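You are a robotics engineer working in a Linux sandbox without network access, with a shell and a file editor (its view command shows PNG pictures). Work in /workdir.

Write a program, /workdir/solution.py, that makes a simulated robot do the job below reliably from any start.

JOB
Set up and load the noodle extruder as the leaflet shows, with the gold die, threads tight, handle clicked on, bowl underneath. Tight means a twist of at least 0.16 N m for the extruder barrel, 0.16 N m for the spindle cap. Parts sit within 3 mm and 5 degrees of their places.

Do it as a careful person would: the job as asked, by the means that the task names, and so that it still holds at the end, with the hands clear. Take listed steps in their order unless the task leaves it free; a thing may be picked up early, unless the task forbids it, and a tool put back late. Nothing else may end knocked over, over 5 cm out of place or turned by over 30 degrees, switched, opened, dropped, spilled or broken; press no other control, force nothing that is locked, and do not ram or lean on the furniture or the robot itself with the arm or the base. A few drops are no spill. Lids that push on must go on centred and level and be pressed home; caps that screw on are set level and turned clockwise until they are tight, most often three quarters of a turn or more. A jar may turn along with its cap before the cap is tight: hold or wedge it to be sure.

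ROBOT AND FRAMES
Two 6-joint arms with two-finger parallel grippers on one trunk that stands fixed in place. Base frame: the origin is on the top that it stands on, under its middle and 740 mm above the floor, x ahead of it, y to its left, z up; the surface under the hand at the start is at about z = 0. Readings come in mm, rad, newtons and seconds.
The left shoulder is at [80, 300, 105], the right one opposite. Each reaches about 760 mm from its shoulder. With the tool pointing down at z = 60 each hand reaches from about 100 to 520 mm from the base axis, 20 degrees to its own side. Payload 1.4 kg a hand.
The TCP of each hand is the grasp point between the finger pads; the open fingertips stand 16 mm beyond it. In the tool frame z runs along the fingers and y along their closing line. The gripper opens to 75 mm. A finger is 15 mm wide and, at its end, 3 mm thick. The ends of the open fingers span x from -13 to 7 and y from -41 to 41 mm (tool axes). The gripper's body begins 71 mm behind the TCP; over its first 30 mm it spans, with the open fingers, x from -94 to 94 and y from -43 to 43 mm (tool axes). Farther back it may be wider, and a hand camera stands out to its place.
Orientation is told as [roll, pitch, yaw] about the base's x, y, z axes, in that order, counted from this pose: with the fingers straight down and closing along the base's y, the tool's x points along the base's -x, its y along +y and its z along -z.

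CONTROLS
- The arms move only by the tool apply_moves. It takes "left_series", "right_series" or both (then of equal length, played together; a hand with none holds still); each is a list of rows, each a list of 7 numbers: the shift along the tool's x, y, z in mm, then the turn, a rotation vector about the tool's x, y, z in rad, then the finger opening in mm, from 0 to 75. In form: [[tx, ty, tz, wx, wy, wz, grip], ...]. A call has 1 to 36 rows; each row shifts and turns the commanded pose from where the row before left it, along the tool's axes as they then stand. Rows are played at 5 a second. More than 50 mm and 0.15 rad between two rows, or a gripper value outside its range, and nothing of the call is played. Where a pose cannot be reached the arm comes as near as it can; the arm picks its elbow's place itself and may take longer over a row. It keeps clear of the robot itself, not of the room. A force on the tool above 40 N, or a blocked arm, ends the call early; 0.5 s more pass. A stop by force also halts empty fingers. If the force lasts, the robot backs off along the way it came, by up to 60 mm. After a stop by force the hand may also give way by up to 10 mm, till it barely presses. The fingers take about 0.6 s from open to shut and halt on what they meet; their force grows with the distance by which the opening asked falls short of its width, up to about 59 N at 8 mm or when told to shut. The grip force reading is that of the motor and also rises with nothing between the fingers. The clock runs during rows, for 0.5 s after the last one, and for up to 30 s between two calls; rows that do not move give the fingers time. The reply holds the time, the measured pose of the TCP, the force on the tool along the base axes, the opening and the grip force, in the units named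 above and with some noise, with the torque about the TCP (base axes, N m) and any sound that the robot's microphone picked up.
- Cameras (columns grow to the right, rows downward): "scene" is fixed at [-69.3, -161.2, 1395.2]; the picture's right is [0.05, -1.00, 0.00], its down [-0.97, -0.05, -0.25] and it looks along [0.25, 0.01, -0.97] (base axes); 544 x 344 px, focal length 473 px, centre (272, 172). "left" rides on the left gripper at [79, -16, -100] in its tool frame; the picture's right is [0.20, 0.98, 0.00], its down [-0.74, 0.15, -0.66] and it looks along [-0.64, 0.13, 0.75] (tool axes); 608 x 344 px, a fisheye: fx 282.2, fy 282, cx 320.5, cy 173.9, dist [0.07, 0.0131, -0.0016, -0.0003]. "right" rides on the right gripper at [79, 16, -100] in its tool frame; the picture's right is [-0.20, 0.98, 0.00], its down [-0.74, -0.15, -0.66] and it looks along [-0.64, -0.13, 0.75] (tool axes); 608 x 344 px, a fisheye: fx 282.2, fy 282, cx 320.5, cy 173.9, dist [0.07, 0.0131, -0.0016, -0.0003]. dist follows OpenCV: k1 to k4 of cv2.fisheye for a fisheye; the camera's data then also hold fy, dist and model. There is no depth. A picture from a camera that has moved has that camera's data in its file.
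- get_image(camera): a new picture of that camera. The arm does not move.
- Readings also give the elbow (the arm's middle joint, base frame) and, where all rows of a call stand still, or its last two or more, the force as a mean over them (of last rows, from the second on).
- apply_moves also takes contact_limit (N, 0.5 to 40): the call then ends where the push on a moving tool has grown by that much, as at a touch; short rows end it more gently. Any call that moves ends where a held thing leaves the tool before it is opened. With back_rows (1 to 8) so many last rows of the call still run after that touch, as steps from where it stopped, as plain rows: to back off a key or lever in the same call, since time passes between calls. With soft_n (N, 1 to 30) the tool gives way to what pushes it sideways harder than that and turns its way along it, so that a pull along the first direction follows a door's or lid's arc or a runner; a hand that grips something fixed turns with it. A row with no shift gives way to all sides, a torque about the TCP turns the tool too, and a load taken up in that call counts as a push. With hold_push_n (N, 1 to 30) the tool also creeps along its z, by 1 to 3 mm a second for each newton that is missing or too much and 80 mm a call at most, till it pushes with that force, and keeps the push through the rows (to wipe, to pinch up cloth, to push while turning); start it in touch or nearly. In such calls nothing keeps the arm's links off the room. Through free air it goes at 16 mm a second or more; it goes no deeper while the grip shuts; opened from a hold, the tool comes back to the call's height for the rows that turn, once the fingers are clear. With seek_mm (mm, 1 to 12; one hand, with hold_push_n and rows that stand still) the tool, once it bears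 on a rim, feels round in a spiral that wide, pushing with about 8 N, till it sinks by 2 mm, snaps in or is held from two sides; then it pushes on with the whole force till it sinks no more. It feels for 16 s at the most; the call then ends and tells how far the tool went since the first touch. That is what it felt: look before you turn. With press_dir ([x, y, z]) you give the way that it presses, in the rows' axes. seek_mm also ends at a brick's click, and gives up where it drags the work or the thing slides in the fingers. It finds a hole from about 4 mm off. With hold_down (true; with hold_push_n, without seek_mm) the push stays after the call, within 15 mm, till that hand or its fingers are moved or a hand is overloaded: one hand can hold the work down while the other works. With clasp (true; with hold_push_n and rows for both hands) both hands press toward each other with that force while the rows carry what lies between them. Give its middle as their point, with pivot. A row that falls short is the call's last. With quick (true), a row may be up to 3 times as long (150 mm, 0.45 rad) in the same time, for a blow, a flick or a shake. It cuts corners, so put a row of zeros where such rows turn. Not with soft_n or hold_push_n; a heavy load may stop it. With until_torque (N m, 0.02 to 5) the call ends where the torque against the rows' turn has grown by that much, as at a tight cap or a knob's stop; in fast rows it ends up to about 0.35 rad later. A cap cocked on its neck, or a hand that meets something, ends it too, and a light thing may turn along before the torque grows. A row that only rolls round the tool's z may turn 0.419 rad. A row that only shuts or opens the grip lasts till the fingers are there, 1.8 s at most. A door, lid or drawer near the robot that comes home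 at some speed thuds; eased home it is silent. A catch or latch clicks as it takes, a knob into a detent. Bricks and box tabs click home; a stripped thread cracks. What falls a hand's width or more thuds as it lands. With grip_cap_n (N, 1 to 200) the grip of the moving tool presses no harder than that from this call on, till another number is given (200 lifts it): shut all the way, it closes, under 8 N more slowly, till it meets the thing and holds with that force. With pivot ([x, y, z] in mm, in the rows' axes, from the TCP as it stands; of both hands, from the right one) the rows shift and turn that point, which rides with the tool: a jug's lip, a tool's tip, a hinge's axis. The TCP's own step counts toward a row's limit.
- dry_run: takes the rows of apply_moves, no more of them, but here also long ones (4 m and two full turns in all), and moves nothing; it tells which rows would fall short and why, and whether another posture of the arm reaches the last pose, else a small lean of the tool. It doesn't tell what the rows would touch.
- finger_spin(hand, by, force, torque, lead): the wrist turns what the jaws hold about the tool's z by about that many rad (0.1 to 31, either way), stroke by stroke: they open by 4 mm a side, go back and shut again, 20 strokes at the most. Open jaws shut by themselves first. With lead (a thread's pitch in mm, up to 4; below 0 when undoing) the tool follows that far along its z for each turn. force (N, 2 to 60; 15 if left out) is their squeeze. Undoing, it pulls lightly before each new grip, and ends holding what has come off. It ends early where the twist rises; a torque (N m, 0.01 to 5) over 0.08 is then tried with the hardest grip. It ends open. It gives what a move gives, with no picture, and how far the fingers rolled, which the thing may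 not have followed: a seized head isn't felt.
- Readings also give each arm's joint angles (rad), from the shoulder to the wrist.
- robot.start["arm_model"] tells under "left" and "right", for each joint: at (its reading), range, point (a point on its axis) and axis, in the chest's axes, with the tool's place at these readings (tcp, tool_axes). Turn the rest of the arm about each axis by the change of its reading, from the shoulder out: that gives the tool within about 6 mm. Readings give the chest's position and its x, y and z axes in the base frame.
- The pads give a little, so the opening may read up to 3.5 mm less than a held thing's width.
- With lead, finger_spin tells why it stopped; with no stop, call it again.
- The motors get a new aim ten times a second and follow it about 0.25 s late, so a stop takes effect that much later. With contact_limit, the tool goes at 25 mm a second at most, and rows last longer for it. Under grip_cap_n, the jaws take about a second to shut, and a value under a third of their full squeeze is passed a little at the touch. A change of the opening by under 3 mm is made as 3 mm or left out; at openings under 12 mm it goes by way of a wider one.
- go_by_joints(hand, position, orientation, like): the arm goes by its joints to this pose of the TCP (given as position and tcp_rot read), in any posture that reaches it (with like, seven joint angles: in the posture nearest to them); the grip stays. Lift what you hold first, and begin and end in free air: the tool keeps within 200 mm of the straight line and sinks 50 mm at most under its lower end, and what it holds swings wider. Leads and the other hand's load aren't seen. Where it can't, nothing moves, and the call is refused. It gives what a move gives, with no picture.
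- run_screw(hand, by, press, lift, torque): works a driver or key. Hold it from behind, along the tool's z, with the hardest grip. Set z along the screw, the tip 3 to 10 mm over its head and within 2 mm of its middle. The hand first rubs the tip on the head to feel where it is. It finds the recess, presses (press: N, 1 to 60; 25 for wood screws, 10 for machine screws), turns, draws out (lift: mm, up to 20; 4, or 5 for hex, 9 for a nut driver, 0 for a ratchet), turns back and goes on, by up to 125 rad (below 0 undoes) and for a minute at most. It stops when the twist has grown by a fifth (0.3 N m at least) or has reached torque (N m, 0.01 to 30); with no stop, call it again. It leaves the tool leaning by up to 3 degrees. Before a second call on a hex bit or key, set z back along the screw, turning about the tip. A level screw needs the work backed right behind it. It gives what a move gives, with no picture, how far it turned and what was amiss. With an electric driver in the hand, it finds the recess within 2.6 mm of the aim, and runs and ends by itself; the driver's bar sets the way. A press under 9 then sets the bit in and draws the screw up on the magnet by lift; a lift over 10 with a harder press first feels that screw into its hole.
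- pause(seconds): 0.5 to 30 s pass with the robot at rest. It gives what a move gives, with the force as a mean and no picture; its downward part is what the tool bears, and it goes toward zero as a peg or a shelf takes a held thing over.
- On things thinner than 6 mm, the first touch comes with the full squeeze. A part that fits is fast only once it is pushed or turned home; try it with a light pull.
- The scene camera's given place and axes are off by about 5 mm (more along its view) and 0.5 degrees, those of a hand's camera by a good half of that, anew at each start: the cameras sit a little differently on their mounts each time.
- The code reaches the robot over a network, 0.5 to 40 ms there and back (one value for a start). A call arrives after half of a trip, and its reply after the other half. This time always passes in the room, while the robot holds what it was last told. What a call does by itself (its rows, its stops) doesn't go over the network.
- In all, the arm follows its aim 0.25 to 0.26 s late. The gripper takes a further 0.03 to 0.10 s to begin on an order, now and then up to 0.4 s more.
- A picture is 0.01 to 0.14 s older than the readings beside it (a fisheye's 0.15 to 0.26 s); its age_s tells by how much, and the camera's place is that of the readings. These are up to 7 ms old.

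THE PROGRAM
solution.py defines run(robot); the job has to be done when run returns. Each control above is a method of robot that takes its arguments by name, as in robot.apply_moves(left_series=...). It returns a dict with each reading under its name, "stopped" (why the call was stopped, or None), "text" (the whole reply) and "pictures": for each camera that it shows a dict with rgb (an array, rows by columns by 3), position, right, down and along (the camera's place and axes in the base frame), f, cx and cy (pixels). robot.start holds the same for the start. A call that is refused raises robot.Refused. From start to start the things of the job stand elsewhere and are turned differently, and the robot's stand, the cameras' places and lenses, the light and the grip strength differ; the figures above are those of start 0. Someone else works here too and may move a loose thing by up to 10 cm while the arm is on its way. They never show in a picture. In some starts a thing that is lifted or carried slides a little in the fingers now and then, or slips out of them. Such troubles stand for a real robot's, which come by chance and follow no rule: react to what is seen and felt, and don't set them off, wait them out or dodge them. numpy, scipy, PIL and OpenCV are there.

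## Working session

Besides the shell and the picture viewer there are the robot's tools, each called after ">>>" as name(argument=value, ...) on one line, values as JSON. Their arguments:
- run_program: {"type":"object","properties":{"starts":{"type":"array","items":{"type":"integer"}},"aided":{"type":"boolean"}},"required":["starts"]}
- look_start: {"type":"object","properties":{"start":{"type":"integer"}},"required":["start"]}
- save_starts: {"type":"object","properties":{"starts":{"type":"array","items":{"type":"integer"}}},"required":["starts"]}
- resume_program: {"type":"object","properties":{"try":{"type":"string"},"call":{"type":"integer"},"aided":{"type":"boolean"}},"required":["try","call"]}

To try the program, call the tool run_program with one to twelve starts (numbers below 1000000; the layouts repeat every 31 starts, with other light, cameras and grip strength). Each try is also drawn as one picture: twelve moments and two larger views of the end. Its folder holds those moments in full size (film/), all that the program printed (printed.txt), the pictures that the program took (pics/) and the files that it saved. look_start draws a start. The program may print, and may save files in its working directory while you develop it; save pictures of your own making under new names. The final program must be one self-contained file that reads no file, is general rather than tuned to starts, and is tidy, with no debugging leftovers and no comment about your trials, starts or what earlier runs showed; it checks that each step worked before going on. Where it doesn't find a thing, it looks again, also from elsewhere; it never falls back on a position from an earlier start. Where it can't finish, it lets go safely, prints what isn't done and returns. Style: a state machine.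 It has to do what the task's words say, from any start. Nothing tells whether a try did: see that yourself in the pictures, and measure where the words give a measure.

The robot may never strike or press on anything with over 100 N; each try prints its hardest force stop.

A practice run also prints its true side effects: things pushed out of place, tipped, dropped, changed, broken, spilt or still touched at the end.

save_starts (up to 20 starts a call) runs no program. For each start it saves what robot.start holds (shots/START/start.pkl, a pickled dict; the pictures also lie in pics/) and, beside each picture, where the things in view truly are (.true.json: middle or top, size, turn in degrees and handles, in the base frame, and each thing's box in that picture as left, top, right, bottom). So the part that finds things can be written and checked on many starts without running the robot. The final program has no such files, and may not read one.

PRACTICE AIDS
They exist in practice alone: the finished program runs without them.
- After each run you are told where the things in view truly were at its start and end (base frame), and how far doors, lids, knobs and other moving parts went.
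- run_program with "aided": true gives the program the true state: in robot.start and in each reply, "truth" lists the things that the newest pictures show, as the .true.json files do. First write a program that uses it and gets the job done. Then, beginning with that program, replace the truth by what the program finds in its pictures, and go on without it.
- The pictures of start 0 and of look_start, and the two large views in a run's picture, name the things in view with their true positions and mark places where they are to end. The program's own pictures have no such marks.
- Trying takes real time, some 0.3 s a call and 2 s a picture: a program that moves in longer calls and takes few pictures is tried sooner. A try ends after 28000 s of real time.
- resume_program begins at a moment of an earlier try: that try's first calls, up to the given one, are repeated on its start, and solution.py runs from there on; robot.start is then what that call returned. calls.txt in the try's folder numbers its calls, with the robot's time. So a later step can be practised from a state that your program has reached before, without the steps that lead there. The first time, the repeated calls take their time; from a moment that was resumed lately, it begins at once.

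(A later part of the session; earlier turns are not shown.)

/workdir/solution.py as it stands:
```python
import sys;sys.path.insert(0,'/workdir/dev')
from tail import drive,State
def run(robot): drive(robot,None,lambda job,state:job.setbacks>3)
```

```bash
cd /workdir; ls; wc -l src/*; cat dev/go.sh; cat build.py
```

```text
build.py
dev
pics
runs
shots
solution.py
src
start0
view
   31 src/00_head.py
   80 src/10_geometry.py
  110 src/20_shapes.py
  103 src/30_kinematics.py
  263 src/40_calibration.py
   87 src/50_parts.py
  251 src/55_vision.py
  160 src/60_arm.py
  183 src/70_cell.py
  175 src/75_steps.py
  453 src/80_job.py
 1896 total
#!/bin/bash
# go.sh [jobfile|-] [until-expression]
cd /workdir; python3 build.py
R=None; [ -n "$1" ] && [ "$1" != - ] && R="'/workdir/runs/$1.pkl'"
cat > solution.py <<F
import sys;sys.path.insert(0,'/workdir/dev')
from tail import drive,State
def run(robot): drive(robot,$R,lambda job,state:${2:-job.setbacks>2})
F
import glob,sys
parts=[open(f).read().strip('\n') for f in sorted(glob.glob('/workdir/src/[0-9]*.py'))]
text='\n\n\n'.join(parts)+'\n'
open('/workdir/dev/lib.py','w').write(text)
if len(sys.argv)>1: open('/workdir/solution.py','w').write(text)
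```

```bash
cd /workdir; cat src/00_head.py src/10_geometry.py src/20_shapes.py src/30_kinematics.py
```

```text
"""Sets up and loads the noodle extruder in the order of its leaflet.

The hand cameras survey the table, which also calibrates the arms. Parts are
found and measured by fitting edge models to the pictures. A state machine then
takes each part through finding, picking, placing, fastening and checking.

Lengths are in mm, angles in rad, forces in N. A pose is a 4 x 4 matrix; most
functions also take whole stacks of them.
"""
import itertools
from copy import copy
from dataclasses import dataclass, field, replace
from enum import Enum, auto
from functools import cached_property
from operator import itemgetter

import cv2
import numpy as np
from scipy import ndimage, sparse
from scipy.sparse.csgraph import connected_components, dijkstra
from scipy.spatial import ConvexHull
from scipy.spatial.distance import cdist
from scipy.spatial.transform import Rotation

DEG = np.pi / 180
X, Y, Z = np.eye(3)
first = itemgetter(0)


class Setback(Exception):
    """A move or a check did not come out as planned."""
# ------------------------------------------------------------------ geometry

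def norm(v):
    return np.sqrt((v * v).sum(-1))


def unit(v):
    return v / (norm(v)[..., None] + 1e-12)


def skew(v):
    s = np.zeros(v.shape + (3,))
    s[..., 2, 1], s[..., 0, 2], s[..., 1, 0] = v[..., 0], v[..., 1], v[..., 2]
    return s - np.swapaxes(s, -1, -2)


def shift(v):
    v = np.asarray(v, float)
    pose = np.zeros(v.shape[:-1] + (4, 4)) + np.eye(4)
    pose[..., :3, 3] = v
    return pose


def turn(axis, angle):
    """The rotation about a unit axis through the origin."""
    angle, k = np.asarray(angle, float)[..., None, None], skew(axis)
    matrix = np.sin(angle) * k + (1 - np.cos(angle)) * (k @ k)
    pose = np.zeros(matrix.shape[:-2] + (4, 4)) + np.eye(4)
    pose[..., :3, :3] += matrix
    return pose


def spin(vector):
    return turn(unit(vector), norm(vector))


def rotvec(pose):
    return Rotation.from_matrix(pose[..., :3, :3]).as_rotvec()


def inverse(pose):
    return np.linalg.inv(pose)


def apply(pose, points):
    return np.asarray(points, float) @ np.swapaxes(pose[..., :3, :3], -1, -2) + (
        pose[..., None, :3, 3] if pose.ndim > 2 else pose[:3, 3])


def about(point, pose):
    """The same rotation, about an axis through the point."""
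    return shift(point) @ pose @ shift(-np.asarray(point))


def between(a, b):
    """The shortest rotation that takes direction a to direction b."""
    axis = np.cross(a, b)
    return turn(unit(axis) if norm(axis) > 1e-9 else X, np.arctan2(norm(axis), a @ b))


def line(a, b, step):
    """Poses along the straight way from a to b, without a."""
    twist, way = rotvec(inverse(a) @ b), b[:3, 3] - a[:3, 3]
    count = int(np.ceil(max(norm(way), 300 * norm(twist), 1e-3) / step))
    t = np.arange(1, count + 1)[:, None] / count
    return shift(t * way) @ a @ spin(t * twist)


def tilt_of(pose):
    return np.arccos(np.clip(pose[..., 2, 2], -1, 1))


def heading_of(vector):
    return np.arctan2(vector[..., 1], vector[..., 0])


def segment_distance(points, a, b):
    way = b - a
    t = np.clip(((points - a) * way).sum(-1) / (way * way).sum(-1), 0, 1)
    return norm(points - a - t[..., None] * way)
# -------------------------------------------------------------------- shapes

class Lathe:
    """A solid of revolution about z, from its profile of (radius, height)."""

    def __init__(self, profile, rims=(), at=(0, 0, 0), outline=True):
        self.profile, self.at = np.array(profile, float), np.array(at, float)
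        self.rims, self.outline = rims, outline
        self.corners = apply(turn(Z, np.arange(16) * np.pi / 8), self.profile @ [X, Z]).reshape(-1, 3) + self.at

    def edges(self, eye, step):
        """Points and directions along the rims and the outline seen from eye."""
        eye, points, along = eye - self.at, [np.zeros((0, 3))], [np.zeros((0, 3))]
        for r, z in self.profile[list(self.rims)]:
            a = np.linspace(0, 2 * np.pi, max(10, int(6.28 * r / step)), endpoint=False)
            points.append(np.c_[r * np.cos(a), r * np.sin(a), z + 0 * a])
            along.append(np.c_[-np.sin(a), np.cos(a), 0 * a])
        for (r0, z0), (r1, z1) in zip(self.profile, self.profile[1:]):
            if z1 <= z0 or not self.outline:
                continue
            cosine = (r0 - (r1 - r0) * (z0 - eye[2]) / (z1 - z0)) / (norm(eye[:2]) + 1e-9)
            count = int(np.hypot(r1 - r0, z1 - z0) / step + 0.5)
            if abs(cosine) >= 1 or not count:
                continue
            t = (np.arange(count)[:, None] + 0.5) / count
            for a in heading_of(eye) + np.arccos(cosine) * np.array([1, -1]):
                radial = np.array([np.cos(a), np.sin(a), 0])
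                way = (r1 - r0) * radial + (z1 - z0) * Z
                points.append(r0 * radial + z0 * Z + t * way)
                along.append(np.tile(unit(way), (count, 1)))
        return np.vstack(points) + self.at, np.vstack(along)

    def hides(self, eye, points):
        """Which of the points this solid hides from the eye."""
        d, e = points - eye, eye - self.at
        (r0, z0), (r1, z1) = self.profile[:-1].T[..., None], self.profile[1:].T[..., None]
        far, flat = 1 - 1.5 / norm(d), z0 == z1
        with np.errstate(all="ignore"):
            t = (z0 - e[2]) / d[:, 2]
            r = np.hypot(e[0] + t * d[:, 0], e[1] + t * d[:, 1])
            hit = flat & (t > 0) & (t < far) & ((r - r0) * (r - r1) < 0)
            slope = (r1 - r0) / (z1 - z0)
            r = r0 + slope * (e[2] - z0)
            a = d[:, 0] ** 2 + d[:, 1] ** 2 - (slope * d[:, 2]) ** 2
            b = d[:, :2] @ e[:2] - r * slope * d[:, 2]
            root = np.sqrt(b * b - a * (e[:2] @ e[:2] - r * r))
            for t in ((-b - root) / a, (root - b) / a):
                z = e[2] + t * d[:, 2]
                hit |= (t > 0) & (t < far - 0.02) & ((z - z0) * (z - z1) < 0)
        return hit.any(0)

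    def distance(self, points):
        """Signed distance to the cylinder or tube around the solid."""
        p, (r, z) = points - self.at, self.profile.T
        out = np.hypot(p[..., 0], p[..., 1])
        out = np.maximum(out - r.max(), r.min() - out) if r.min() else out - r.max()
        up = np.abs(p[..., 2] - (z.max() + z.min()) / 2) - np.ptp(z) / 2
        return np.hypot(np.maximum(out, 0), np.maximum(up, 0)) + np.minimum(np.maximum(out, up), 0)


class Convex:
    """The convex hull of some points, grown by a margin."""

    def __init__(self, corners, margin=0.0):
        self.corners = np.array(corners, float)
        self.planes = np.unique(ConvexHull(self.corners).equations.round(6), axis=0)
        self.planes[:, 3] -= margin

    def hides(self, eye, points):
        rate = (points - eye) @ self.planes[:, :3].T + 1e-12
        t = -(self.planes[:, :3] @ eye + self.planes[:, 3]) / rate
        enter = np.where(rate < 0, t, 0).max(1)
        return np.maximum(enter, 0) < np.where(rate > 0, t, 1).min(1).clip(max=1)


class Box(Convex):
    def __init__(self, low, high, drawn=True):
        super().__init__(list(itertools.product(*zip(low, high))), -0.1)
        self.low, self.high, self.drawn = np.array(low, float), np.array(high, float), drawn

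    def edges(self, eye, step, shortest=30):
        points, along = [np.zeros((0, 3))], [np.zeros((0, 3))]
        for axis, size in enumerate(self.high - self.low):
            if self.drawn and size > shortest:
                count = int(np.ceil(size / step))
                run = (np.arange(count)[:, None] + 0.5) * size / count * np.eye(3)[axis]
                starts = self.corners[self.corners[:, axis] == self.low[axis]]
                points.append((starts[:, None] + run).reshape(-1, 3))
                along.append(np.tile(np.eye(3)[axis], (len(points[-1]), 1)))
        return np.vstack(points), np.vstack(along)

    def distance(self, points):
        out = np.abs(points - (self.low + self.high) / 2) - (self.high - self.low) / 2
        return norm(np.maximum(out, 0)) + np.minimum(out.max(-1), 0)


class Bar(Box):
    """A box with rounded edges, of which only the outline shows."""

    def __init__(self, low, high, rounding):
        super().__init__(low, high)
        self.core, self.rounding = Box(self.low + rounding, self.high - rounding), rounding
        chamfered = self.core.corners[:, None] + rounding * np.vstack([np.eye(3), -np.eye(3)])
        self.planes = Convex(chamfered.reshape(-1, 3), -0.3).planes

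    def edges(self, eye, step):
        points, along = self.core.edges(eye, step, 0)
        normals = unit(np.cross(along, points - eye))
        outward = np.sign(normals * (points - (self.low + self.high) / 2)).sum(1, where=along == 0)
        return (points + self.rounding * normals * outward[:, None] / 2)[outward != 0], along[outward != 0]
# ---------------------------------------------------------------- kinematics

SIDES = {"left": 1.0, "right": -1.0}
DOWN = turn(Y, np.pi)
TOOL = DOWN @ shift([44, 0, 166.3])
LOWEST = np.array([-2.58, -1.536, 0.5, -1.536, -1.536, -2.059])
HIGHEST = np.array([2.58, 2.059, 3.054, 1.536, 1.536, 2.059])
STIFFNESS = np.array([80, 80, 80, 10, 10, 10.0])  # N m / rad
JOINT_AXES = np.array([Z, Y, Y, Y, X, Z])
# Balls that cover the links: place along the chain of joints, and radius.
LINK_BALLS = np.array([(1.4, 40), (1.7, 40), (2, 50), (2.2, 50), (2.4, 45), (2.6, 42), (2.8, 38), (3, 38), (4, 36)])


def link_frames(side, q):
    """The frames of the six joints and of the tool, stacked along axis -3."""
    offsets = [[60, 300 * side, 105], [20, 0, 0], [0, 0, 264], [245, 0, 60], [0, 0, -74], [0, 0, 0]]
    steps = shift(offsets) @ turn(JOINT_AXES, q - np.array([0, 0, 90, 90, 0, 0]) * DEG)
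    frames = list(itertools.accumulate(np.moveaxis(steps, -3, 0), np.matmul))
    return np.stack(frames + [frames[-1] @ TOOL], -3)


def forward(side, q):
    return link_frames(side, q)[..., -1, :, :]


def backward(side, pose):
    """The joint angles for a tool pose; NaN where it is too far away."""
    hand = pose @ inverse(TOOL)
    wrist = hand[..., :3, 3] - [60, 300 * side, 105]
    yaw = heading_of(wrist)
    local = turn(Z, -yaw) @ hand
    pitch = np.arctan2(local[..., 0, 2], local[..., 2, 2])
    sway = -np.arcsin(np.clip(local[..., 1, 2], -1, 1))
    roll = np.arctan2(local[..., 1, 0], local[..., 1, 1])
    out = norm(wrist[..., :2]) - 20 + 74 * np.sin(pitch)
    up = wrist[..., 2] + 74 * np.cos(pitch)
    forearm = np.hypot(245, 60)
    with np.errstate(invalid="ignore"):
        bend = np.arccos((out ** 2 + up ** 2 - 264 ** 2 - forearm ** 2) / (2 * 264 * forearm))
    lift = np.arctan2(out, up) - np.arctan2(forearm * np.sin(bend), 264 + forearm * np.cos(bend))
    elbow = bend + np.arctan2(60, 245)
    return np.stack([yaw, lift, elbow, (pitch - lift - elbow) % (2 * np.pi) - np.pi, sway, roll], -1)


def joint_room(q):
    """How far the joints are from their nearest limit."""
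    return np.nan_to_num(np.minimum(q - LOWEST, HIGHEST - q).min(-1), nan=-1)


def joint_axes(frames):
    """Directions of the joints' axes, and a point on each."""
    return (frames[..., :6, :3, :3] @ JOINT_AXES[..., None])[..., 0], frames[..., :6, :3, 3]


def joint_torques(frames, point, force):
    """The torques (N m) that a force at a point puts on the joints."""
    axes, origins = joint_axes(frames)
    return (np.cross(point[..., None, :] - origins, np.asarray(force)[..., None, :]) * axes).sum(-1) / 1000


def gravity_torques(frames):
    origins = np.moveaxis(frames[..., :3, 3], -2, 0)
    hand = origins[6] + frames[..., 6, :3, :3] @ np.array([-30, 0, -90])
    masses = [(1.4, (origins[1] + origins[2]) / 2), (1.0, (origins[2] + origins[3]) / 2),
              (0.45, (origins[3] + origins[4]) / 2), (0.35, origins[4]), (0.8, hand)]
    return sum(joint_torques(frames, centre, -9.81 * mass * Z) * (np.arange(6) <= link)
               for link, (mass, centre) in enumerate(masses, 1))


def camera_mount(side):
    """The hand camera's nominal pose in the tool frame."""
    right, along = np.array([0.2025 * side, 0.9793, 0]), np.array([-0.643, 0.1335 * side, 0.7541])
    mount = shift([79, -16 * side, -100.2])
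    mount[:3, :3] = Rotation.from_matrix(np.c_[right, np.cross(along, right), along]).as_matrix()
    return mount


def hand_balls(side, opening):
    """Balls (x, y, z, radius) in the tool frame that cover the gripper."""
    finger = np.array([(4, 1.5, 14, 2), (-3, 1.5, 14, 2), (3, 2.5, 7, 3), (-8, 2.5, 7, 3), (2, 3, 0, 4),
                       (-14, 3, 0, 4), (1, 4, -8, 5), (-20, 4, -8, 5), (0, 6, -17, 7), (-28, 5, -17, 6),
                       (-1, 8, -27, 8), (-37, 7, -27, 7), (-4, 11, -38, 11), (-30, 11, -40, 11),
                       (-55, 11, -46, 11), (-85, 12, -55, 13), (-5, 12, -54, 13)]) + [0, opening / 2, 0, 0]
    body = [(x, y, -82, 15) for x in (-82, -44, -6) for y in (-30, 0, 30)]
    body += [(-44, 0, z, 31) for z in (-105, -135, -165)]
    body += [(88, -18 * side, -110, 22), (45, -9 * side, -120, 14), (10, 0, -122, 14)]
    return np.vstack([finger, finger * [1, -1, 1, 1], body])


def hand_solids(opening, margin):
    """Convex pieces in the tool frame that hide things from the hand's camera."""
    tip = [(6.6, 0, 16), (6.6, 2.8, 16), (-4, 0, 16), (-4, 2.8, 16)]
    waist = [(6.6, 0, -11), (6.6, 7.3, -11), (-28, 0, -11), (-28, 7.3, -11)]
    root = [(6.6, 0, -48), (6.6, 23, -48), (-60, 0, -48), (-60, 23, -48)]
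    slide = [(x, y, z) for x in (6.6, -97) for y in (0, 24) for z in (-48, -72)]
    pieces = [np.array(piece) + [0, opening / 2, 0] for piece in (tip + waist, waist + root, slide)]
    body = list(itertools.product((-94, 12), (-43, 43), (-101, -69)))
    return [Convex(piece * [1, s, 1], margin) for piece in pieces for s in (1, -1)] + [Convex(body, margin)]


def joint_distance(a, b):
    """Roughly how far the hand moves between two sets of joint angles."""
    return norm((a - b) * [400, 350, 350, 260, 230, 220])
```

```bash
cd /workdir; cat src/60_arm.py
```

```text
# ------------------------------------------------------------ driving an arm

OPEN = 75.0


class Arm:
    """Moves one arm to true poses, and keeps its readings and what it holds."""

    def __init__(self, robot, name):
        self.robot, self.name, self.side = robot, name, SIDES[name]
        self.model = Model(self.side)
        self.mirror = np.array([self.side, 1, 1, 1, self.side, self.side])
        self.opening, self.load, self.hold = OPEN, None, None
        self.q, self.way, self.sounds = np.zeros(6), np.zeros(6), ""
        self.read(robot.start)
        self.aim = self.goal = self.probe = None
        # The joints are led by their drift, and by their friction in the direction of the move.
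        self.drift, self.friction, self.heading = np.zeros(6), np.array([0.3, 0.3, 0.3, 0.4, 0.4, 0.4]) * DEG, np.zeros(6)

    def read(self, reply):
        raw = reply[f"{self.name}_joint angles"]
        q = self.mirror * [-raw[0], raw[1], raw[3], raw[4], raw[5] - np.pi / 2, raw[6]]
        self.way, self.q = np.where(np.abs(q - self.q) > 0.006, np.sign(q - self.q), self.way), q
        self.width = reply[f"{self.name}_grip_width"]
        self.force, self.torque = np.array(reply[f"{self.name}_force"]), np.array(reply[f"{self.name}_torque"])
        self.sounds += reply["text"].partition("heard")[2].partition("\n")[0]

    @property
    def tool(self):
        return self.model.tool(self.q, self.way)

    @property
    def carried(self):
        """The load at its place, as the fingers have squashed it."""
        load, pose = self.load, self.tool @ self.hold
        if not load.soft:
            return load.at(pose)
        squash = np.diag([1, np.clip((self.width + 0.5) / (2 * load.radius), 0.7, 1), 1, 1])
        return replace(load, shapes=[load.at(squash)], pose=pose)

    @property
    def hand(self):
        return fixture("hand", hand_solids(self.width, 1.5), self.tool)

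    def balls(self, frames, opening, loaded):
        """Centres and radii of balls that cover the links, the hand and its load, in this order."""
        balls = hand_balls(self.side, opening)
        if loaded and self.load is not None:
            held = self.load.at(self.hold)
            balls = np.vstack([balls, [*held.middle, 0.7 * held.radius], np.pad(held.corners[::5], ((0, 0), (0, 1)))])
        links = np.maximum(1 - np.abs(LINK_BALLS[:, :1] - np.arange(7)), 0) @ frames[..., :3, 3]
        return (np.concatenate([links, apply(frames[..., 6, :, :], balls[:, :3])], -2),
                np.r_[LINK_BALLS[:, 1], balls[:, 3]])

    def take_over(self):
        """Makes the commanded pose known again, by commanding the present one."""
        self.aim = np.clip(self.q + self.give(self.q), LOWEST + 0.02, HIGHEST - 0.02)
        pose = forward(self.side, self.aim)
        self.read(self.robot.go_by_joints(hand=self.name, position=pose[:3, 3].tolist(),
                                          orientation=Rotation.from_matrix((pose @ DOWN)[:3, :3]).as_euler("xyz").tolist()))
        self.goal, self.drift = self.tool, np.zeros(6)

    def give(self, q, push=(0, 0, 0)):
        """How far the soft joints must be led to bear the load and to push with it."""
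        frames = link_frames(self.side, q)
        if self.load is None:
            return joint_torques(frames, frames[..., 6, :3, 3], push) / STIFFNESS
        centre = (frames[..., 6, :, :] @ self.hold @ [0, 0, self.load.centre, 1])[..., :3]
        return joint_torques(frames, centre, 9.81 * self.load.mass * Z + push) / STIFFNESS

    def play(self, aims, **options):
        """Plays one row for each set of joint angles; raises Setback where the arm does not follow."""
        if not np.isfinite(aims).all():
            raise Setback("a pose is out of reach")
        aims = np.clip(aims, LOWEST + 0.01, HIGHEST - 0.01)
        poses = [forward(self.side, self.aim)]
        for pose in forward(self.side, aims):
            poses.extend(line(poses[-1], pose, 44))
        steps = inverse(np.array(poses[:-1])) @ poses[1:]
        rows = np.c_[steps[:, :3, 3], rotvec(steps), np.full(len(steps), self.opening)].round(6)
        for begin in range(0, len(rows), 36):
            reply = self.robot.apply_moves(**{f"{self.name}_series": rows[begin:begin + 36].tolist()}, **options)
            self.read(reply)
            if reply["stopped"] or "out of reach" in reply["text"]:
                self.take_over()
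                raise Setback(reply["stopped"] or f"the {self.name} arm fell short")
        self.aim = aims[-1]

    def rest(self, rows=3, **options):
        self.play(np.tile(self.aim, (rows, 1)), **options)

    def travel(self, corners):
        """Goes through the corners along straight lines in joint space, gently at each."""
        path, pace = [], 30 if self.load is None else 22
        for a, b in zip([self.aim - self.give(self.aim)] + list(corners), corners):
            t = np.linspace(0, np.pi, int(1.57 * joint_distance(a, b) / pace) + 3)[1:, None]
            path.extend(a + (b - a) * (1 - np.cos(t)) / 2)
        path = np.array(path + [path[-1]] * 2)
        self.play(path + self.give(path))
        self.goal, self.drift = self.model.tool(path[-1]), np.zeros(6)

    def follow(self, poses, push=(0, 0, 0), still=1, **options):
        """Plays one row for each true pose."""
        path = self.model.joints(np.array([self.tool, *poses]))
        headings = np.tanh(np.diff(path, axis=0) / (0.03 * DEG))
        aims = path[1:] + self.give(path[1:], np.array(push)) + self.drift + headings * self.friction
        self.goal, self.heading = poses[-1], headings[-1]
        self.play(np.vstack([aims] + [aims[-1]] * still), **options)

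    def glide(self, pose, step=10):
        self.follow(line(self.goal, pose, step))

    def correct(self, pose, gain=0.4):
        """Learns drift and friction from what the joints lack to the pose."""
        lack = np.nan_to_num(self.model.joints(pose) - self.model.joints(self.tool))
        self.drift = np.clip(self.drift + gain * lack, -3 * DEG, 3 * DEG)
        self.friction = np.clip(self.friction + gain * lack * self.heading, 0.05 * DEG, 1.2 * DEG)

    def settle(self, pose, tolerance=1.2, point=(0, 0, 0), step=10):
        """Glides to the pose and works off what a point of the tool lacks to its place."""
        self.glide(pose, step)
        for _ in range(9):
            self.correct(pose)
            off = misfit(self.tool, pose, apply(pose, point))
            if norm(off[:3] * [1, 1, 0.6]) < tolerance and norm(off[3:]) < 1.2 * DEG * tolerance ** 0.5:
                return
            self.follow([pose])
        if norm(off[:3]) > 5:
            raise Setback(f"the {self.name} hand is held back")

    def relax(self):
        """Stops pushing on whatever the hand touches."""
        self.goal, self.drift = self.tool, np.zeros(6)
        self.follow([self.goal])

    def open(self, opening=OPEN):
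        self.opening = float(opening)
        self.rest(3)

    def shut(self, force):
        self.opening = 0.0
        self.rest(1, grip_cap_n=force)
        for _ in range(6):
            before = self.width
            self.rest(2)
            if before - self.width < 0.6:
                break

    def view(self, reply):
        self.probe = View(reply["pictures"][self.name], self.model, self.q, self.way, self.width)
        return copy(self.probe)

    def would_see(self, q, points, blockers):
        """The share of the points that the camera would show from these joint angles."""
        self.probe.place(self.model.tool(q))
        return self.probe.shows(points, blockers).mean()

    def look(self):
        self.rest(2)
        return self.view(self.robot.get_image(camera=self.name))
```

```bash
cd /workdir; cat src/40_calibration.py src/50_parts.py
```

```text
# --------------------------------------------------- cameras and calibration

class Model:
    """Where an arm's tool and camera truly are at given joint readings.

    The rows of `values` are: joint offsets, bending per N m, play taken up by
    gravity, play taken up by the last move, and the error of the camera's mount.
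    """
    USUAL = np.array([[0, 0.6, 0.3, 0, 0, 0], [0, 0.04, 0.05, 0.19, 0.2, 0], [0, 0, 0, 0.14, 0.19, 0],
                      [-0.11, 0, 0, 0, -0.05, -0.06], [0] * 6]) * DEG
    SPREAD = np.array([[1.5, 0.6, 0.5, 3.5, 2, 3], [1e-3, 0.02, 0.04, 0.07, 0.08, 0.05],
                       [1e-3, 1e-3, 1e-3, 0.05, 0.05, 0.03], [0.04, 1e-3, 1e-3, 0.03, 0.03, 0.03],
                       [2.5 / DEG, 2.5 / DEG, 3.5 / DEG, 0.3, 0.3, 0.3]]) * DEG

    def __init__(self, side):
        self.side, self.table_tint = side, np.zeros(3)
        self.set_values(self.USUAL)

    def set_values(self, values):
        self.values = values
        self.mount = camera_mount(self.side) @ shift(values[4, :3]) @ spin(values[4, 3:])

    def terms(self, q, way=0):
        load = gravity_torques(link_frames(self.side, q + self.values[0]))
        return np.stack([np.ones_like(q), load - [0, 6, 5.5, 0, 0, 0], np.tanh(load / 0.08),
                         way * (np.abs(load) < 0.15)], -2)

    def bias(self, q, way=0):
        return (self.values[:4] * self.terms(q, way)).sum(-2)

    def frames(self, q, way=0):
        return link_frames(self.side, q + self.bias(q, way))

    def tool(self, q, way=0):
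        return self.frames(q, way)[..., -1, :, :]

    def joints(self, pose):
        """The readings at which the tool truly is at the pose."""
        q = backward(self.side, pose)
        return q - self.bias(q - self.values[0])


class View:
    """A hand camera's picture and the state of its arm at the time."""

    def __init__(self, picture, model, q, way, opening):
        self.rgb = np.ascontiguousarray(picture["rgb"], np.uint8)
        self.focal = np.array([picture["f"], picture["fy"]])
        self.centre, self.bend = np.array([picture["cx"], picture["cy"]]), picture["dist"]
        self.size = np.array(self.rgb.shape[1::-1])
        self.model, self.q, self.way = model, q, way
        self.hand, self.grains = hand_solids(opening, 1.3), {}
        self.place(model.tool(q, way))

    def place(self, tool):
        self.tool, self.camera = tool, tool @ self.model.mount
        self.eye = self.camera[:3, 3]

    def stretch(self, angle):
        return 1 + angle ** 2 * np.polyval(self.bend[::-1], angle ** 2)

    def project(self, points):
        local = (points - self.eye) @ self.camera[:3, :3]
        off_axis = norm(local[..., :2]) + 1e-9
        angle = np.minimum(np.arctan2(off_axis, local[..., 2]), 1.5)
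        return self.centre + self.focal * local[..., :2] * (angle * self.stretch(angle) / off_axis)[..., None]

    def rays(self, pixels):
        """Unit directions in the camera's frame."""
        flat = (pixels - self.centre) / self.focal
        angle = norm(flat)
        for _ in range(8):
            angle = norm(flat) / self.stretch(angle)
        return np.c_[unit(flat) * np.sin(angle)[:, None], np.cos(angle)]

    def sample(self, image, points):
        """The values of an image of this view at the points; zero outside of it."""
        pixels = self.project(points)
        column, row = np.moveaxis(np.clip(pixels + 0.5, 0, self.size - 1).astype(int), -1, 0)
        values = image[row, column]
        values[((pixels < 0) | (pixels > self.size - 1)).any(-1)] = 0
        return values

    def shows(self, points, blockers=()):
        """Which points lie in the picture, and not behind the hand or a blocker."""
        pixels = self.project(points)
        inside = ((pixels > 3) & (pixels < self.size - 4)).all(1) & (norm(pixels - self.centre) < 325)
        local = apply(inverse(self.tool), points)
        return inside & ~np.any([solid.hides(self.model.mount[:3, 3], local) for solid in self.hand]
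                                + [other.hides(self.eye, points) for other in blockers], 0)

    def past(self, blockers, step=8):
        """The mask of the pixels that look past the hand and the blockers, down to the table."""
        grid = np.mgrid[step // 2:self.size[0]:step, step // 2:self.size[1]:step].T
        rays = self.rays(grid.reshape(-1, 2)) @ self.camera[:3, :3].T
        far = self.eye + rays * self.eye[2] / np.maximum(-rays[:, 2:], 0.2)
        return self.shows(far, blockers).reshape(grid.shape[:2]).astype(np.uint8).repeat(step, 0).repeat(step, 1)

    @cached_property
    def free(self):
        return self.past((), 4)

    @cached_property
    def lab(self):
        return cv2.cvtColor(self.rgb.astype(np.float32) / 255, cv2.COLOR_RGB2Lab) * np.float32([1, 1.5, 1.5])

    @cached_property
    def tint(self):
        """Logarithms of red over green, blue over green, and green."""
        red, green, blue = cv2.split(np.log(cv2.GaussianBlur(self.rgb.astype(np.float32), (0, 0), 0.8) + 6))
        return np.dstack([red - green, blue - green, green])

    def grain(self, blur):
        """Nearby edges as complex numbers whose angle is twice that of their normal."""
        if blur not in self.grains:
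            smooth = cv2.GaussianBlur(self.lab, (0, 0), 0.8)
            slope = cv2.Sobel(smooth, -1, 1, 0, scale=1 / 8) + 1j * cv2.Sobel(smooth, -1, 0, 1, scale=1 / 8)
            grain = (slope * slope).sum(-1)
            grain = ndimage.gaussian_filter(self.free * grain / (np.abs(grain) + 3), blur)
            self.grains[blur] = (grain / (np.abs(grain) + 0.8 / blur)).astype(np.complex64)
        return self.grains[blur]

    def features(self):
        """Rays and descriptors of the SIFT features beside the hand."""
        sift = cv2.SIFT_create(1200, contrastThreshold=0.012)
        keys, words = sift.detectAndCompute(cv2.cvtColor(self.rgb, cv2.COLOR_RGB2GRAY),
                                            cv2.erode(self.free, np.ones((17, 17))))
        if len(keys) < 2:
            return np.tile(Z, (2, 1)), np.zeros((2, 128), np.float32)
        return self.rays(np.array([key.pt for key in keys]) - 0.25), np.sqrt(words / words.sum(1, keepdims=True))


def match_features(a, b):
    likeness = a @ b.T
    index, best = np.arange(len(a)), likeness.argmax(1)
    top, mutual = likeness[index, best], likeness.argmax(0)[best] == index
    likeness[index, best] = 0
    good = mutual & (top > 0.88) & (1 - top < 0.72 * (1 - likeness.max(1)))
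    return index[good], best[good]


def agreeing(a, b):
    """Which pairs of rays fit one relative camera pose, whatever it is."""
    if len(a) >= 14:
        inliers = cv2.findEssentialMat(a[:, :2] / a[:, 2:], b[:, :2] / b[:, 2:], np.eye(3), cv2.USAC_FAST, 0.99, 0.005)[1]
        if inliers is not None and inliers.sum() >= 13:
            return inliers.ravel() > 0
    return False


def link_tracks(views, rays, matches, tolerance):
    """Chains the matches that fit the camera poses: view, track and ray of each sighting."""
    start = np.cumsum([0] + [len(r) for r in rays])
    links = [np.zeros((0, 2), int)]
    for (i, j), (a, b) in matches.items():
        ray_a, ray_b = rays[i][a] @ views[i].camera[:3, :3].T, rays[j][b] @ views[j].camera[:3, :3].T
        base = unit(views[j].eye - views[i].eye)
        normal = unit(np.cross(base, ray_a))
        good = ((np.abs((normal * ray_b).sum(1)) < tolerance) & (ray_a @ base > ray_b @ base - tolerance)
                & ((np.cross(base, ray_b) * normal).sum(1) > 0))
        if tolerance > 0.05:
            good[good] = agreeing(rays[i][a[good]], rays[j][b[good]])
        if good.sum() >= 5:
            links.append(np.c_[a[good] + start[i], b[good] + start[j]])
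    links = np.vstack(links)
    graph = sparse.coo_matrix((np.ones(len(links)), links.T), shape=(start[-1], start[-1]))
    track = connected_components(graph, directed=False)[1]
    view = np.repeat(np.arange(len(views)), np.diff(start))
    length = np.bincount(track)
    distinct = np.bincount(np.unique(track * len(views) + view) // len(views))
    kept = np.flatnonzero(((length > 1) & (length == distinct))[track])
    kept = kept[np.argsort(track[kept], kind="stable")]
    return view[kept], np.unique(track[kept], return_inverse=True)[1], np.vstack(rays)[kept]


def camera_twists(view, slack):
    """Places a view by its model; returns how its camera moves with the model's values and its joints."""
    model = view.model
    frames = model.frames(view.q + slack, view.way)
    view.place(frames[-1])
    axes, origins = joint_axes(frames)
    joints = np.vstack([np.cross(origins, axes).T, axes.T])
    own, none = view.camera[:3, :3], np.zeros((3, 3))
    mount = np.block([[own, skew(view.eye) @ own], [none, own]])
    return np.hstack([joints * term for term in model.terms(view.q, view.way)] + [mount]), joints


def adjust_bundle(views, models, slack, sightings, scales, freedom):
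    """Fits the arm models to feature tracks; returns the well-seen points.

    A point is held as a direction from its first camera and a nearness, so that
    far things help too. `slack` is each view's own small error in the joints.
    With little `freedom`, only the joint offsets are fitted.
    """
    view, track, ray = sightings
    count, tracks, shared = len(views), track.max() + 1, 30 * len(models)
    across = unit(np.cross(ray, Y))
    basis = np.stack([across, np.cross(ray, across)], 1) * views[0].focal[0]
    total = sparse.csr_matrix((np.ones(len(track)), (track, np.arange(len(track)))))
    anchor = np.searchsorted(track, np.arange(tracks))
    spread = np.r_[Model.SPREAD[0], freedom * Model.SPREAD[1:].ravel()]
    prior = np.r_[np.tile(spread, len(models)), np.full(6 * count, 0.15 * DEG * freedom)] ** -2.0
    rows, direction = np.arange(len(track) + 1), None
    for scale in scales:
        twists = np.zeros((count, 6, len(prior)))
        for i, v in enumerate(views):
            at, own = 30 * models.index(v.model), shared + 6 * i
            twists[i, :, at:at + 30], twists[i, :, own:own + 6] = camera_twists(v, slack[i])
        twists = twists.reshape(6 * count, -1)
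        cameras = np.array([v.camera for v in views])[view]
        eyes, plane = cameras[:, :3, 3], basis @ np.swapaxes(cameras[:, :3, :3], 1, 2)
        seen, offset = np.einsum("nij,nj->ni", cameras[:, :3, :3], ray), eyes[anchor][track] - eyes
        if direction is None:
            direction = seen[anchor]
            miss, gain = (np.einsum("nij,nj->ni", plane, v) for v in (direction[track], offset))
            nearness = np.clip(-(total @ (miss * gain).sum(1)) / (total @ norm(gain) ** 2 + 1e-9), 1e-4, 1 / 80)
        near = nearness[track, None]
        sight = direction[track] + near * offset
        miss = np.einsum("nij,nj->ni", plane, unit(sight))
        error = norm(miss)
        weight = (1 + (error / scale) ** 2) ** -0.75 / max(0.5, scale / 2) * ((sight * seen).sum(1) > 0)
        slope = (plane - miss[..., None] * unit(sight)[:, None]) * (weight / norm(sight))[:, None, None]
        tangent = np.swapaxes(plane[anchor], 1, 2) / views[0].focal[0]
        by_point = np.concatenate([slope @ tangent[track], slope @ offset[..., None] / 1000], 2)
        by_camera = np.concatenate([-slope * near[..., None], slope @ skew(sight + near * eyes)], 2)
        blocks = (total @ (np.swapaxes(by_point, 1, 2) @ by_point).reshape(-1, 9)).reshape(-1, 3, 3)
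        give = sparse.bsr_matrix((np.linalg.inv(blocks + 0.01 * np.eye(3)), rows[:tracks], rows[:tracks + 1]))
        by_point = sparse.bsr_matrix((by_point, track, rows)).tocsr()
        by_camera = sparse.bsr_matrix((by_camera, view, rows), shape=(2 * len(view), 6 * count)).tocsr()
        residual, coupling = (miss * weight[:, None]).ravel(), by_camera.T @ by_point
        normal = (by_camera.T @ by_camera - coupling @ give @ coupling.T).toarray()
        gradient = by_camera.T @ residual - coupling @ (give @ (by_point.T @ residual))
        state = np.concatenate([(m.values - m.USUAL).ravel() for m in models] + [slack.ravel()])
        step = -np.linalg.solve(twists.T @ normal @ twists + np.diag(prior), twists.T @ gradient + prior * state)
        for model, change in zip(models, step[:shared].reshape(-1, 5, 6)):
            model.set_values(model.values + change)
        slack += step[shared:].reshape(-1, 6)
        moved = twists @ step
        change = -(give @ (by_point.T @ residual + coupling.T @ moved)).reshape(-1, 3)
        moved = moved.reshape(-1, 6)[view[anchor]]
        nearness = nearness + change[:, 2] / 1000
        direction = (direction + np.einsum("nij,nj->ni", tangent, change[:, :2])
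                     - nearness[:, None] * (moved[:, :3] + np.cross(moved[:, 3:], eyes[anchor])))
        nearness, direction = np.clip(nearness / norm(direction), -1e-3, 1 / 60), unit(direction)
    parallax = nearness * np.maximum.reduceat(norm(np.cross(offset, direction[track])), anchor)
    good = (total @ (error > 1.0) == 0) & (parallax > 0.25)
    return (eyes[anchor] + direction / np.maximum(nearness, 1e-5)[:, None])[good], np.bincount(track)[good]


def calibrate(views, models):
    """Fits the arm models to the views; returns feature points and how often each was seen."""
    rays, words = zip(*(view.features() for view in views))
    matches = {(i, j): match_features(words[i], words[j]) for i, j in itertools.combinations(range(len(views)), 2)}
    slack = np.zeros((len(views), 6))
    for tolerance, scales, freedom in ((0.25, (40, 30, 20, 12, 8, 5, 3), 0.03), (0.06, (8, 5, 4, 3, 3), 0.1),
                                       (0.025, (3, 2, 2, 1.5, 1.5), 0.6), (0.01, (1.5, 1, 1, 1, 1), 1)):
        sightings = link_tracks(views, rays, matches, tolerance)
        if len(sightings[0]) < 100:
            raise Setback("too few features to calibrate the arms")
        points, seen = adjust_bundle(views, models, slack, sightings, scales, freedom)
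    for view, own in zip(views, slack):
        view.place(view.model.tool(view.q + own, view.way))
    return points, seen
# --------------------------------------------------------------------- parts

@dataclass(eq=False)
class Part:
    """A thing's shapes in its own frame (z up when assembled), and where it is believed to be.

    A part that is mounted on another becomes one of its shapes.
    """
    name: str
    shapes: list
    colours: tuple
    centre: float         # height of the middle of its bulk
    radius: float         # of its bulk
    rests: tuple          # tilts (degrees) at which it may lie about
    falls: tuple = ()     # further tilts at which it may end up
    mass: float = 0.0     # kg
    round: bool = True
    soft: bool = False
    marks: list = field(default_factory=list)  # colours, height and radius of further patches to spot it by
    pose: np.ndarray = None

    @property
    def middle(self):
        return apply(self.pose, self.centre * Z)

    @property
    def corners(self):
        return apply(self.pose, np.vstack([shape.corners for shape in self.shapes]))

    def at(self, pose):
        return replace(self, pose=pose)

    def distance(self, points):
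        local = apply(inverse(self.pose), points)
        return np.min([shape.distance(local) for shape in self.shapes], 0)

    def overlaps(self, other):
        return (other.distance(self.middle) < 0.6 * self.radius or other.distance(self.corners).min() < -12
                or other.round and norm(self.middle - other.middle) < 0.8 * (self.radius + other.radius))

    def hides(self, eye, points):
        back = inverse(self.pose)
        eye, points = apply(back, eye), apply(back, points)
        return np.any([shape.hides(eye, points) for shape in self.shapes], 0)

    def edges(self, eye, step):
        """Points and directions along the edges that can be seen from the eye."""
        own_eye = apply(inverse(self.pose), eye)
        points, along = map(np.vstack, zip(*(shape.edges(own_eye, step) for shape in self.shapes)))
        seen = ~np.any([shape.hides(own_eye, points) for shape in self.shapes], 0)
        return apply(self.pose, points[seen]), along[seen] @ self.pose[:3, :3].T


def make_parts():
    die = [(0, 0), (21.2, 0), (21.8, 0.8), (21.8, 21.8), (20.8, 21.8), (20.8, 1.6), (0, 1.6)]
    stand = [Box([-80, -65, 0], [80, 55, 7.3], drawn=False), Box([-90, -75, 7.3], [90, 64.5, 15]),
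             Lathe([(5.4, 15), (5.4, 76)], at=(70, 0, 0)), Lathe([(5.4, 15), (5.4, 76)], at=(-70, 0, 0)),
             Box([-80, -34, 76], [80, 34, 81.3]),
             Lathe([(26.3, 81.3), (26.3, 93), (22.9, 93), (22.9, 81.3), (17.8, 81.3)], (1, 2, 4))]
    barrel = [Lathe([(27.6, 15), (27.6, 0), (30, 0), (30, 15), (22.6, 15)], (1, 2, 3)),
              Lathe([(25, 15), (25, 78), (22.6, 78), (22.6, 15)], (1, 2))]
    cap = [Lathe([(0, 24.5), (25.9, 24.5), (25.9, 0), (28.7, 0), (28.7, 29.6), (0, 29.6)], (2, 3, 4)),
           Lathe([(10, 29.6), (10, 39.5), (0, 39.5)], (1,)),
           Lathe([(5.3, 39.5), (5.3, 81.5), (3.7, 81.5), (3.7, 91.8), (0, 91.8)], (3,))]
    dough = [Lathe([(0, 0), (16, 0), (19, 3.5), (19, 58.5), (16, 62), (0, 62)], (1, 4))]
    piston = [Lathe([(0, 0), (21, 0), (22, 1), (22, 9.3), (0, 9.3)], (2, 3)),
              Lathe([(7.6, 9.3), (7.6, 23.6), (0, 23.6)], (1,))]
    handle = [Lathe([(0, 0.3), (11.7, 0.3), (11.7, 21.4), (0, 21.4)], (1, 2)),
              Bar([8, -6.8, 4.8], [54.6, 6.8, 19.4], 4), Bar([-54.6, -6.8, 4.8], [-8, 6.8, 19.4], 4)]
    bowl = [Lathe([(0, 0), (24.5, 0), (25.5, 3), (32, 7), (37.5, 12), (42, 18), (45, 24), (47.5, 30), (50.2, 37.2), (47.6, 37.2),
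                   (37, 17), (0, 6)], (1, 8, 9))]
    metal, gold = ("steel", "white"), ("gold", "pale gold")
    return {part.name: part for part in (
        Part("stand", stand, ("brown",), 10, 60, (0,), round=False),
        Part("bowl", bowl, ("white",), 24, 36, (0, 13), (), 0.12),
        Part("handle", handle, ("red",), 12, 11, (0,), (90, 180), 0.03, round=False),
        Part("gold die", [Lathe(die, (2, 3, 5))], gold, 11, 17, (0, 15), (90, 180), 0.05),
        Part("slotted die", [Lathe(die, (2, 3))], metal, 11, 17, (0, 15)),
        Part("barrel", barrel, metal, 39, 25, (95,), (0, 180), 0.15),
        Part("dough", dough, ("dough",), 31, 19, (0, 90), (), 0.08, soft=True),
        Part("piston", piston, ("white",), 7, 16, (0, 15), (90, 135), 0.02),
        Part("cap", cap, metal, 14, 22, (75, 92, 108), (0,), 0.15, marks=[(gold, 35, 9)]))}


def fixture(name, shapes, pose=np.eye(4)):
    """A thing that is only in the way."""
    return Part(name, shapes, (), 0, 0, (), pose=pose)
```

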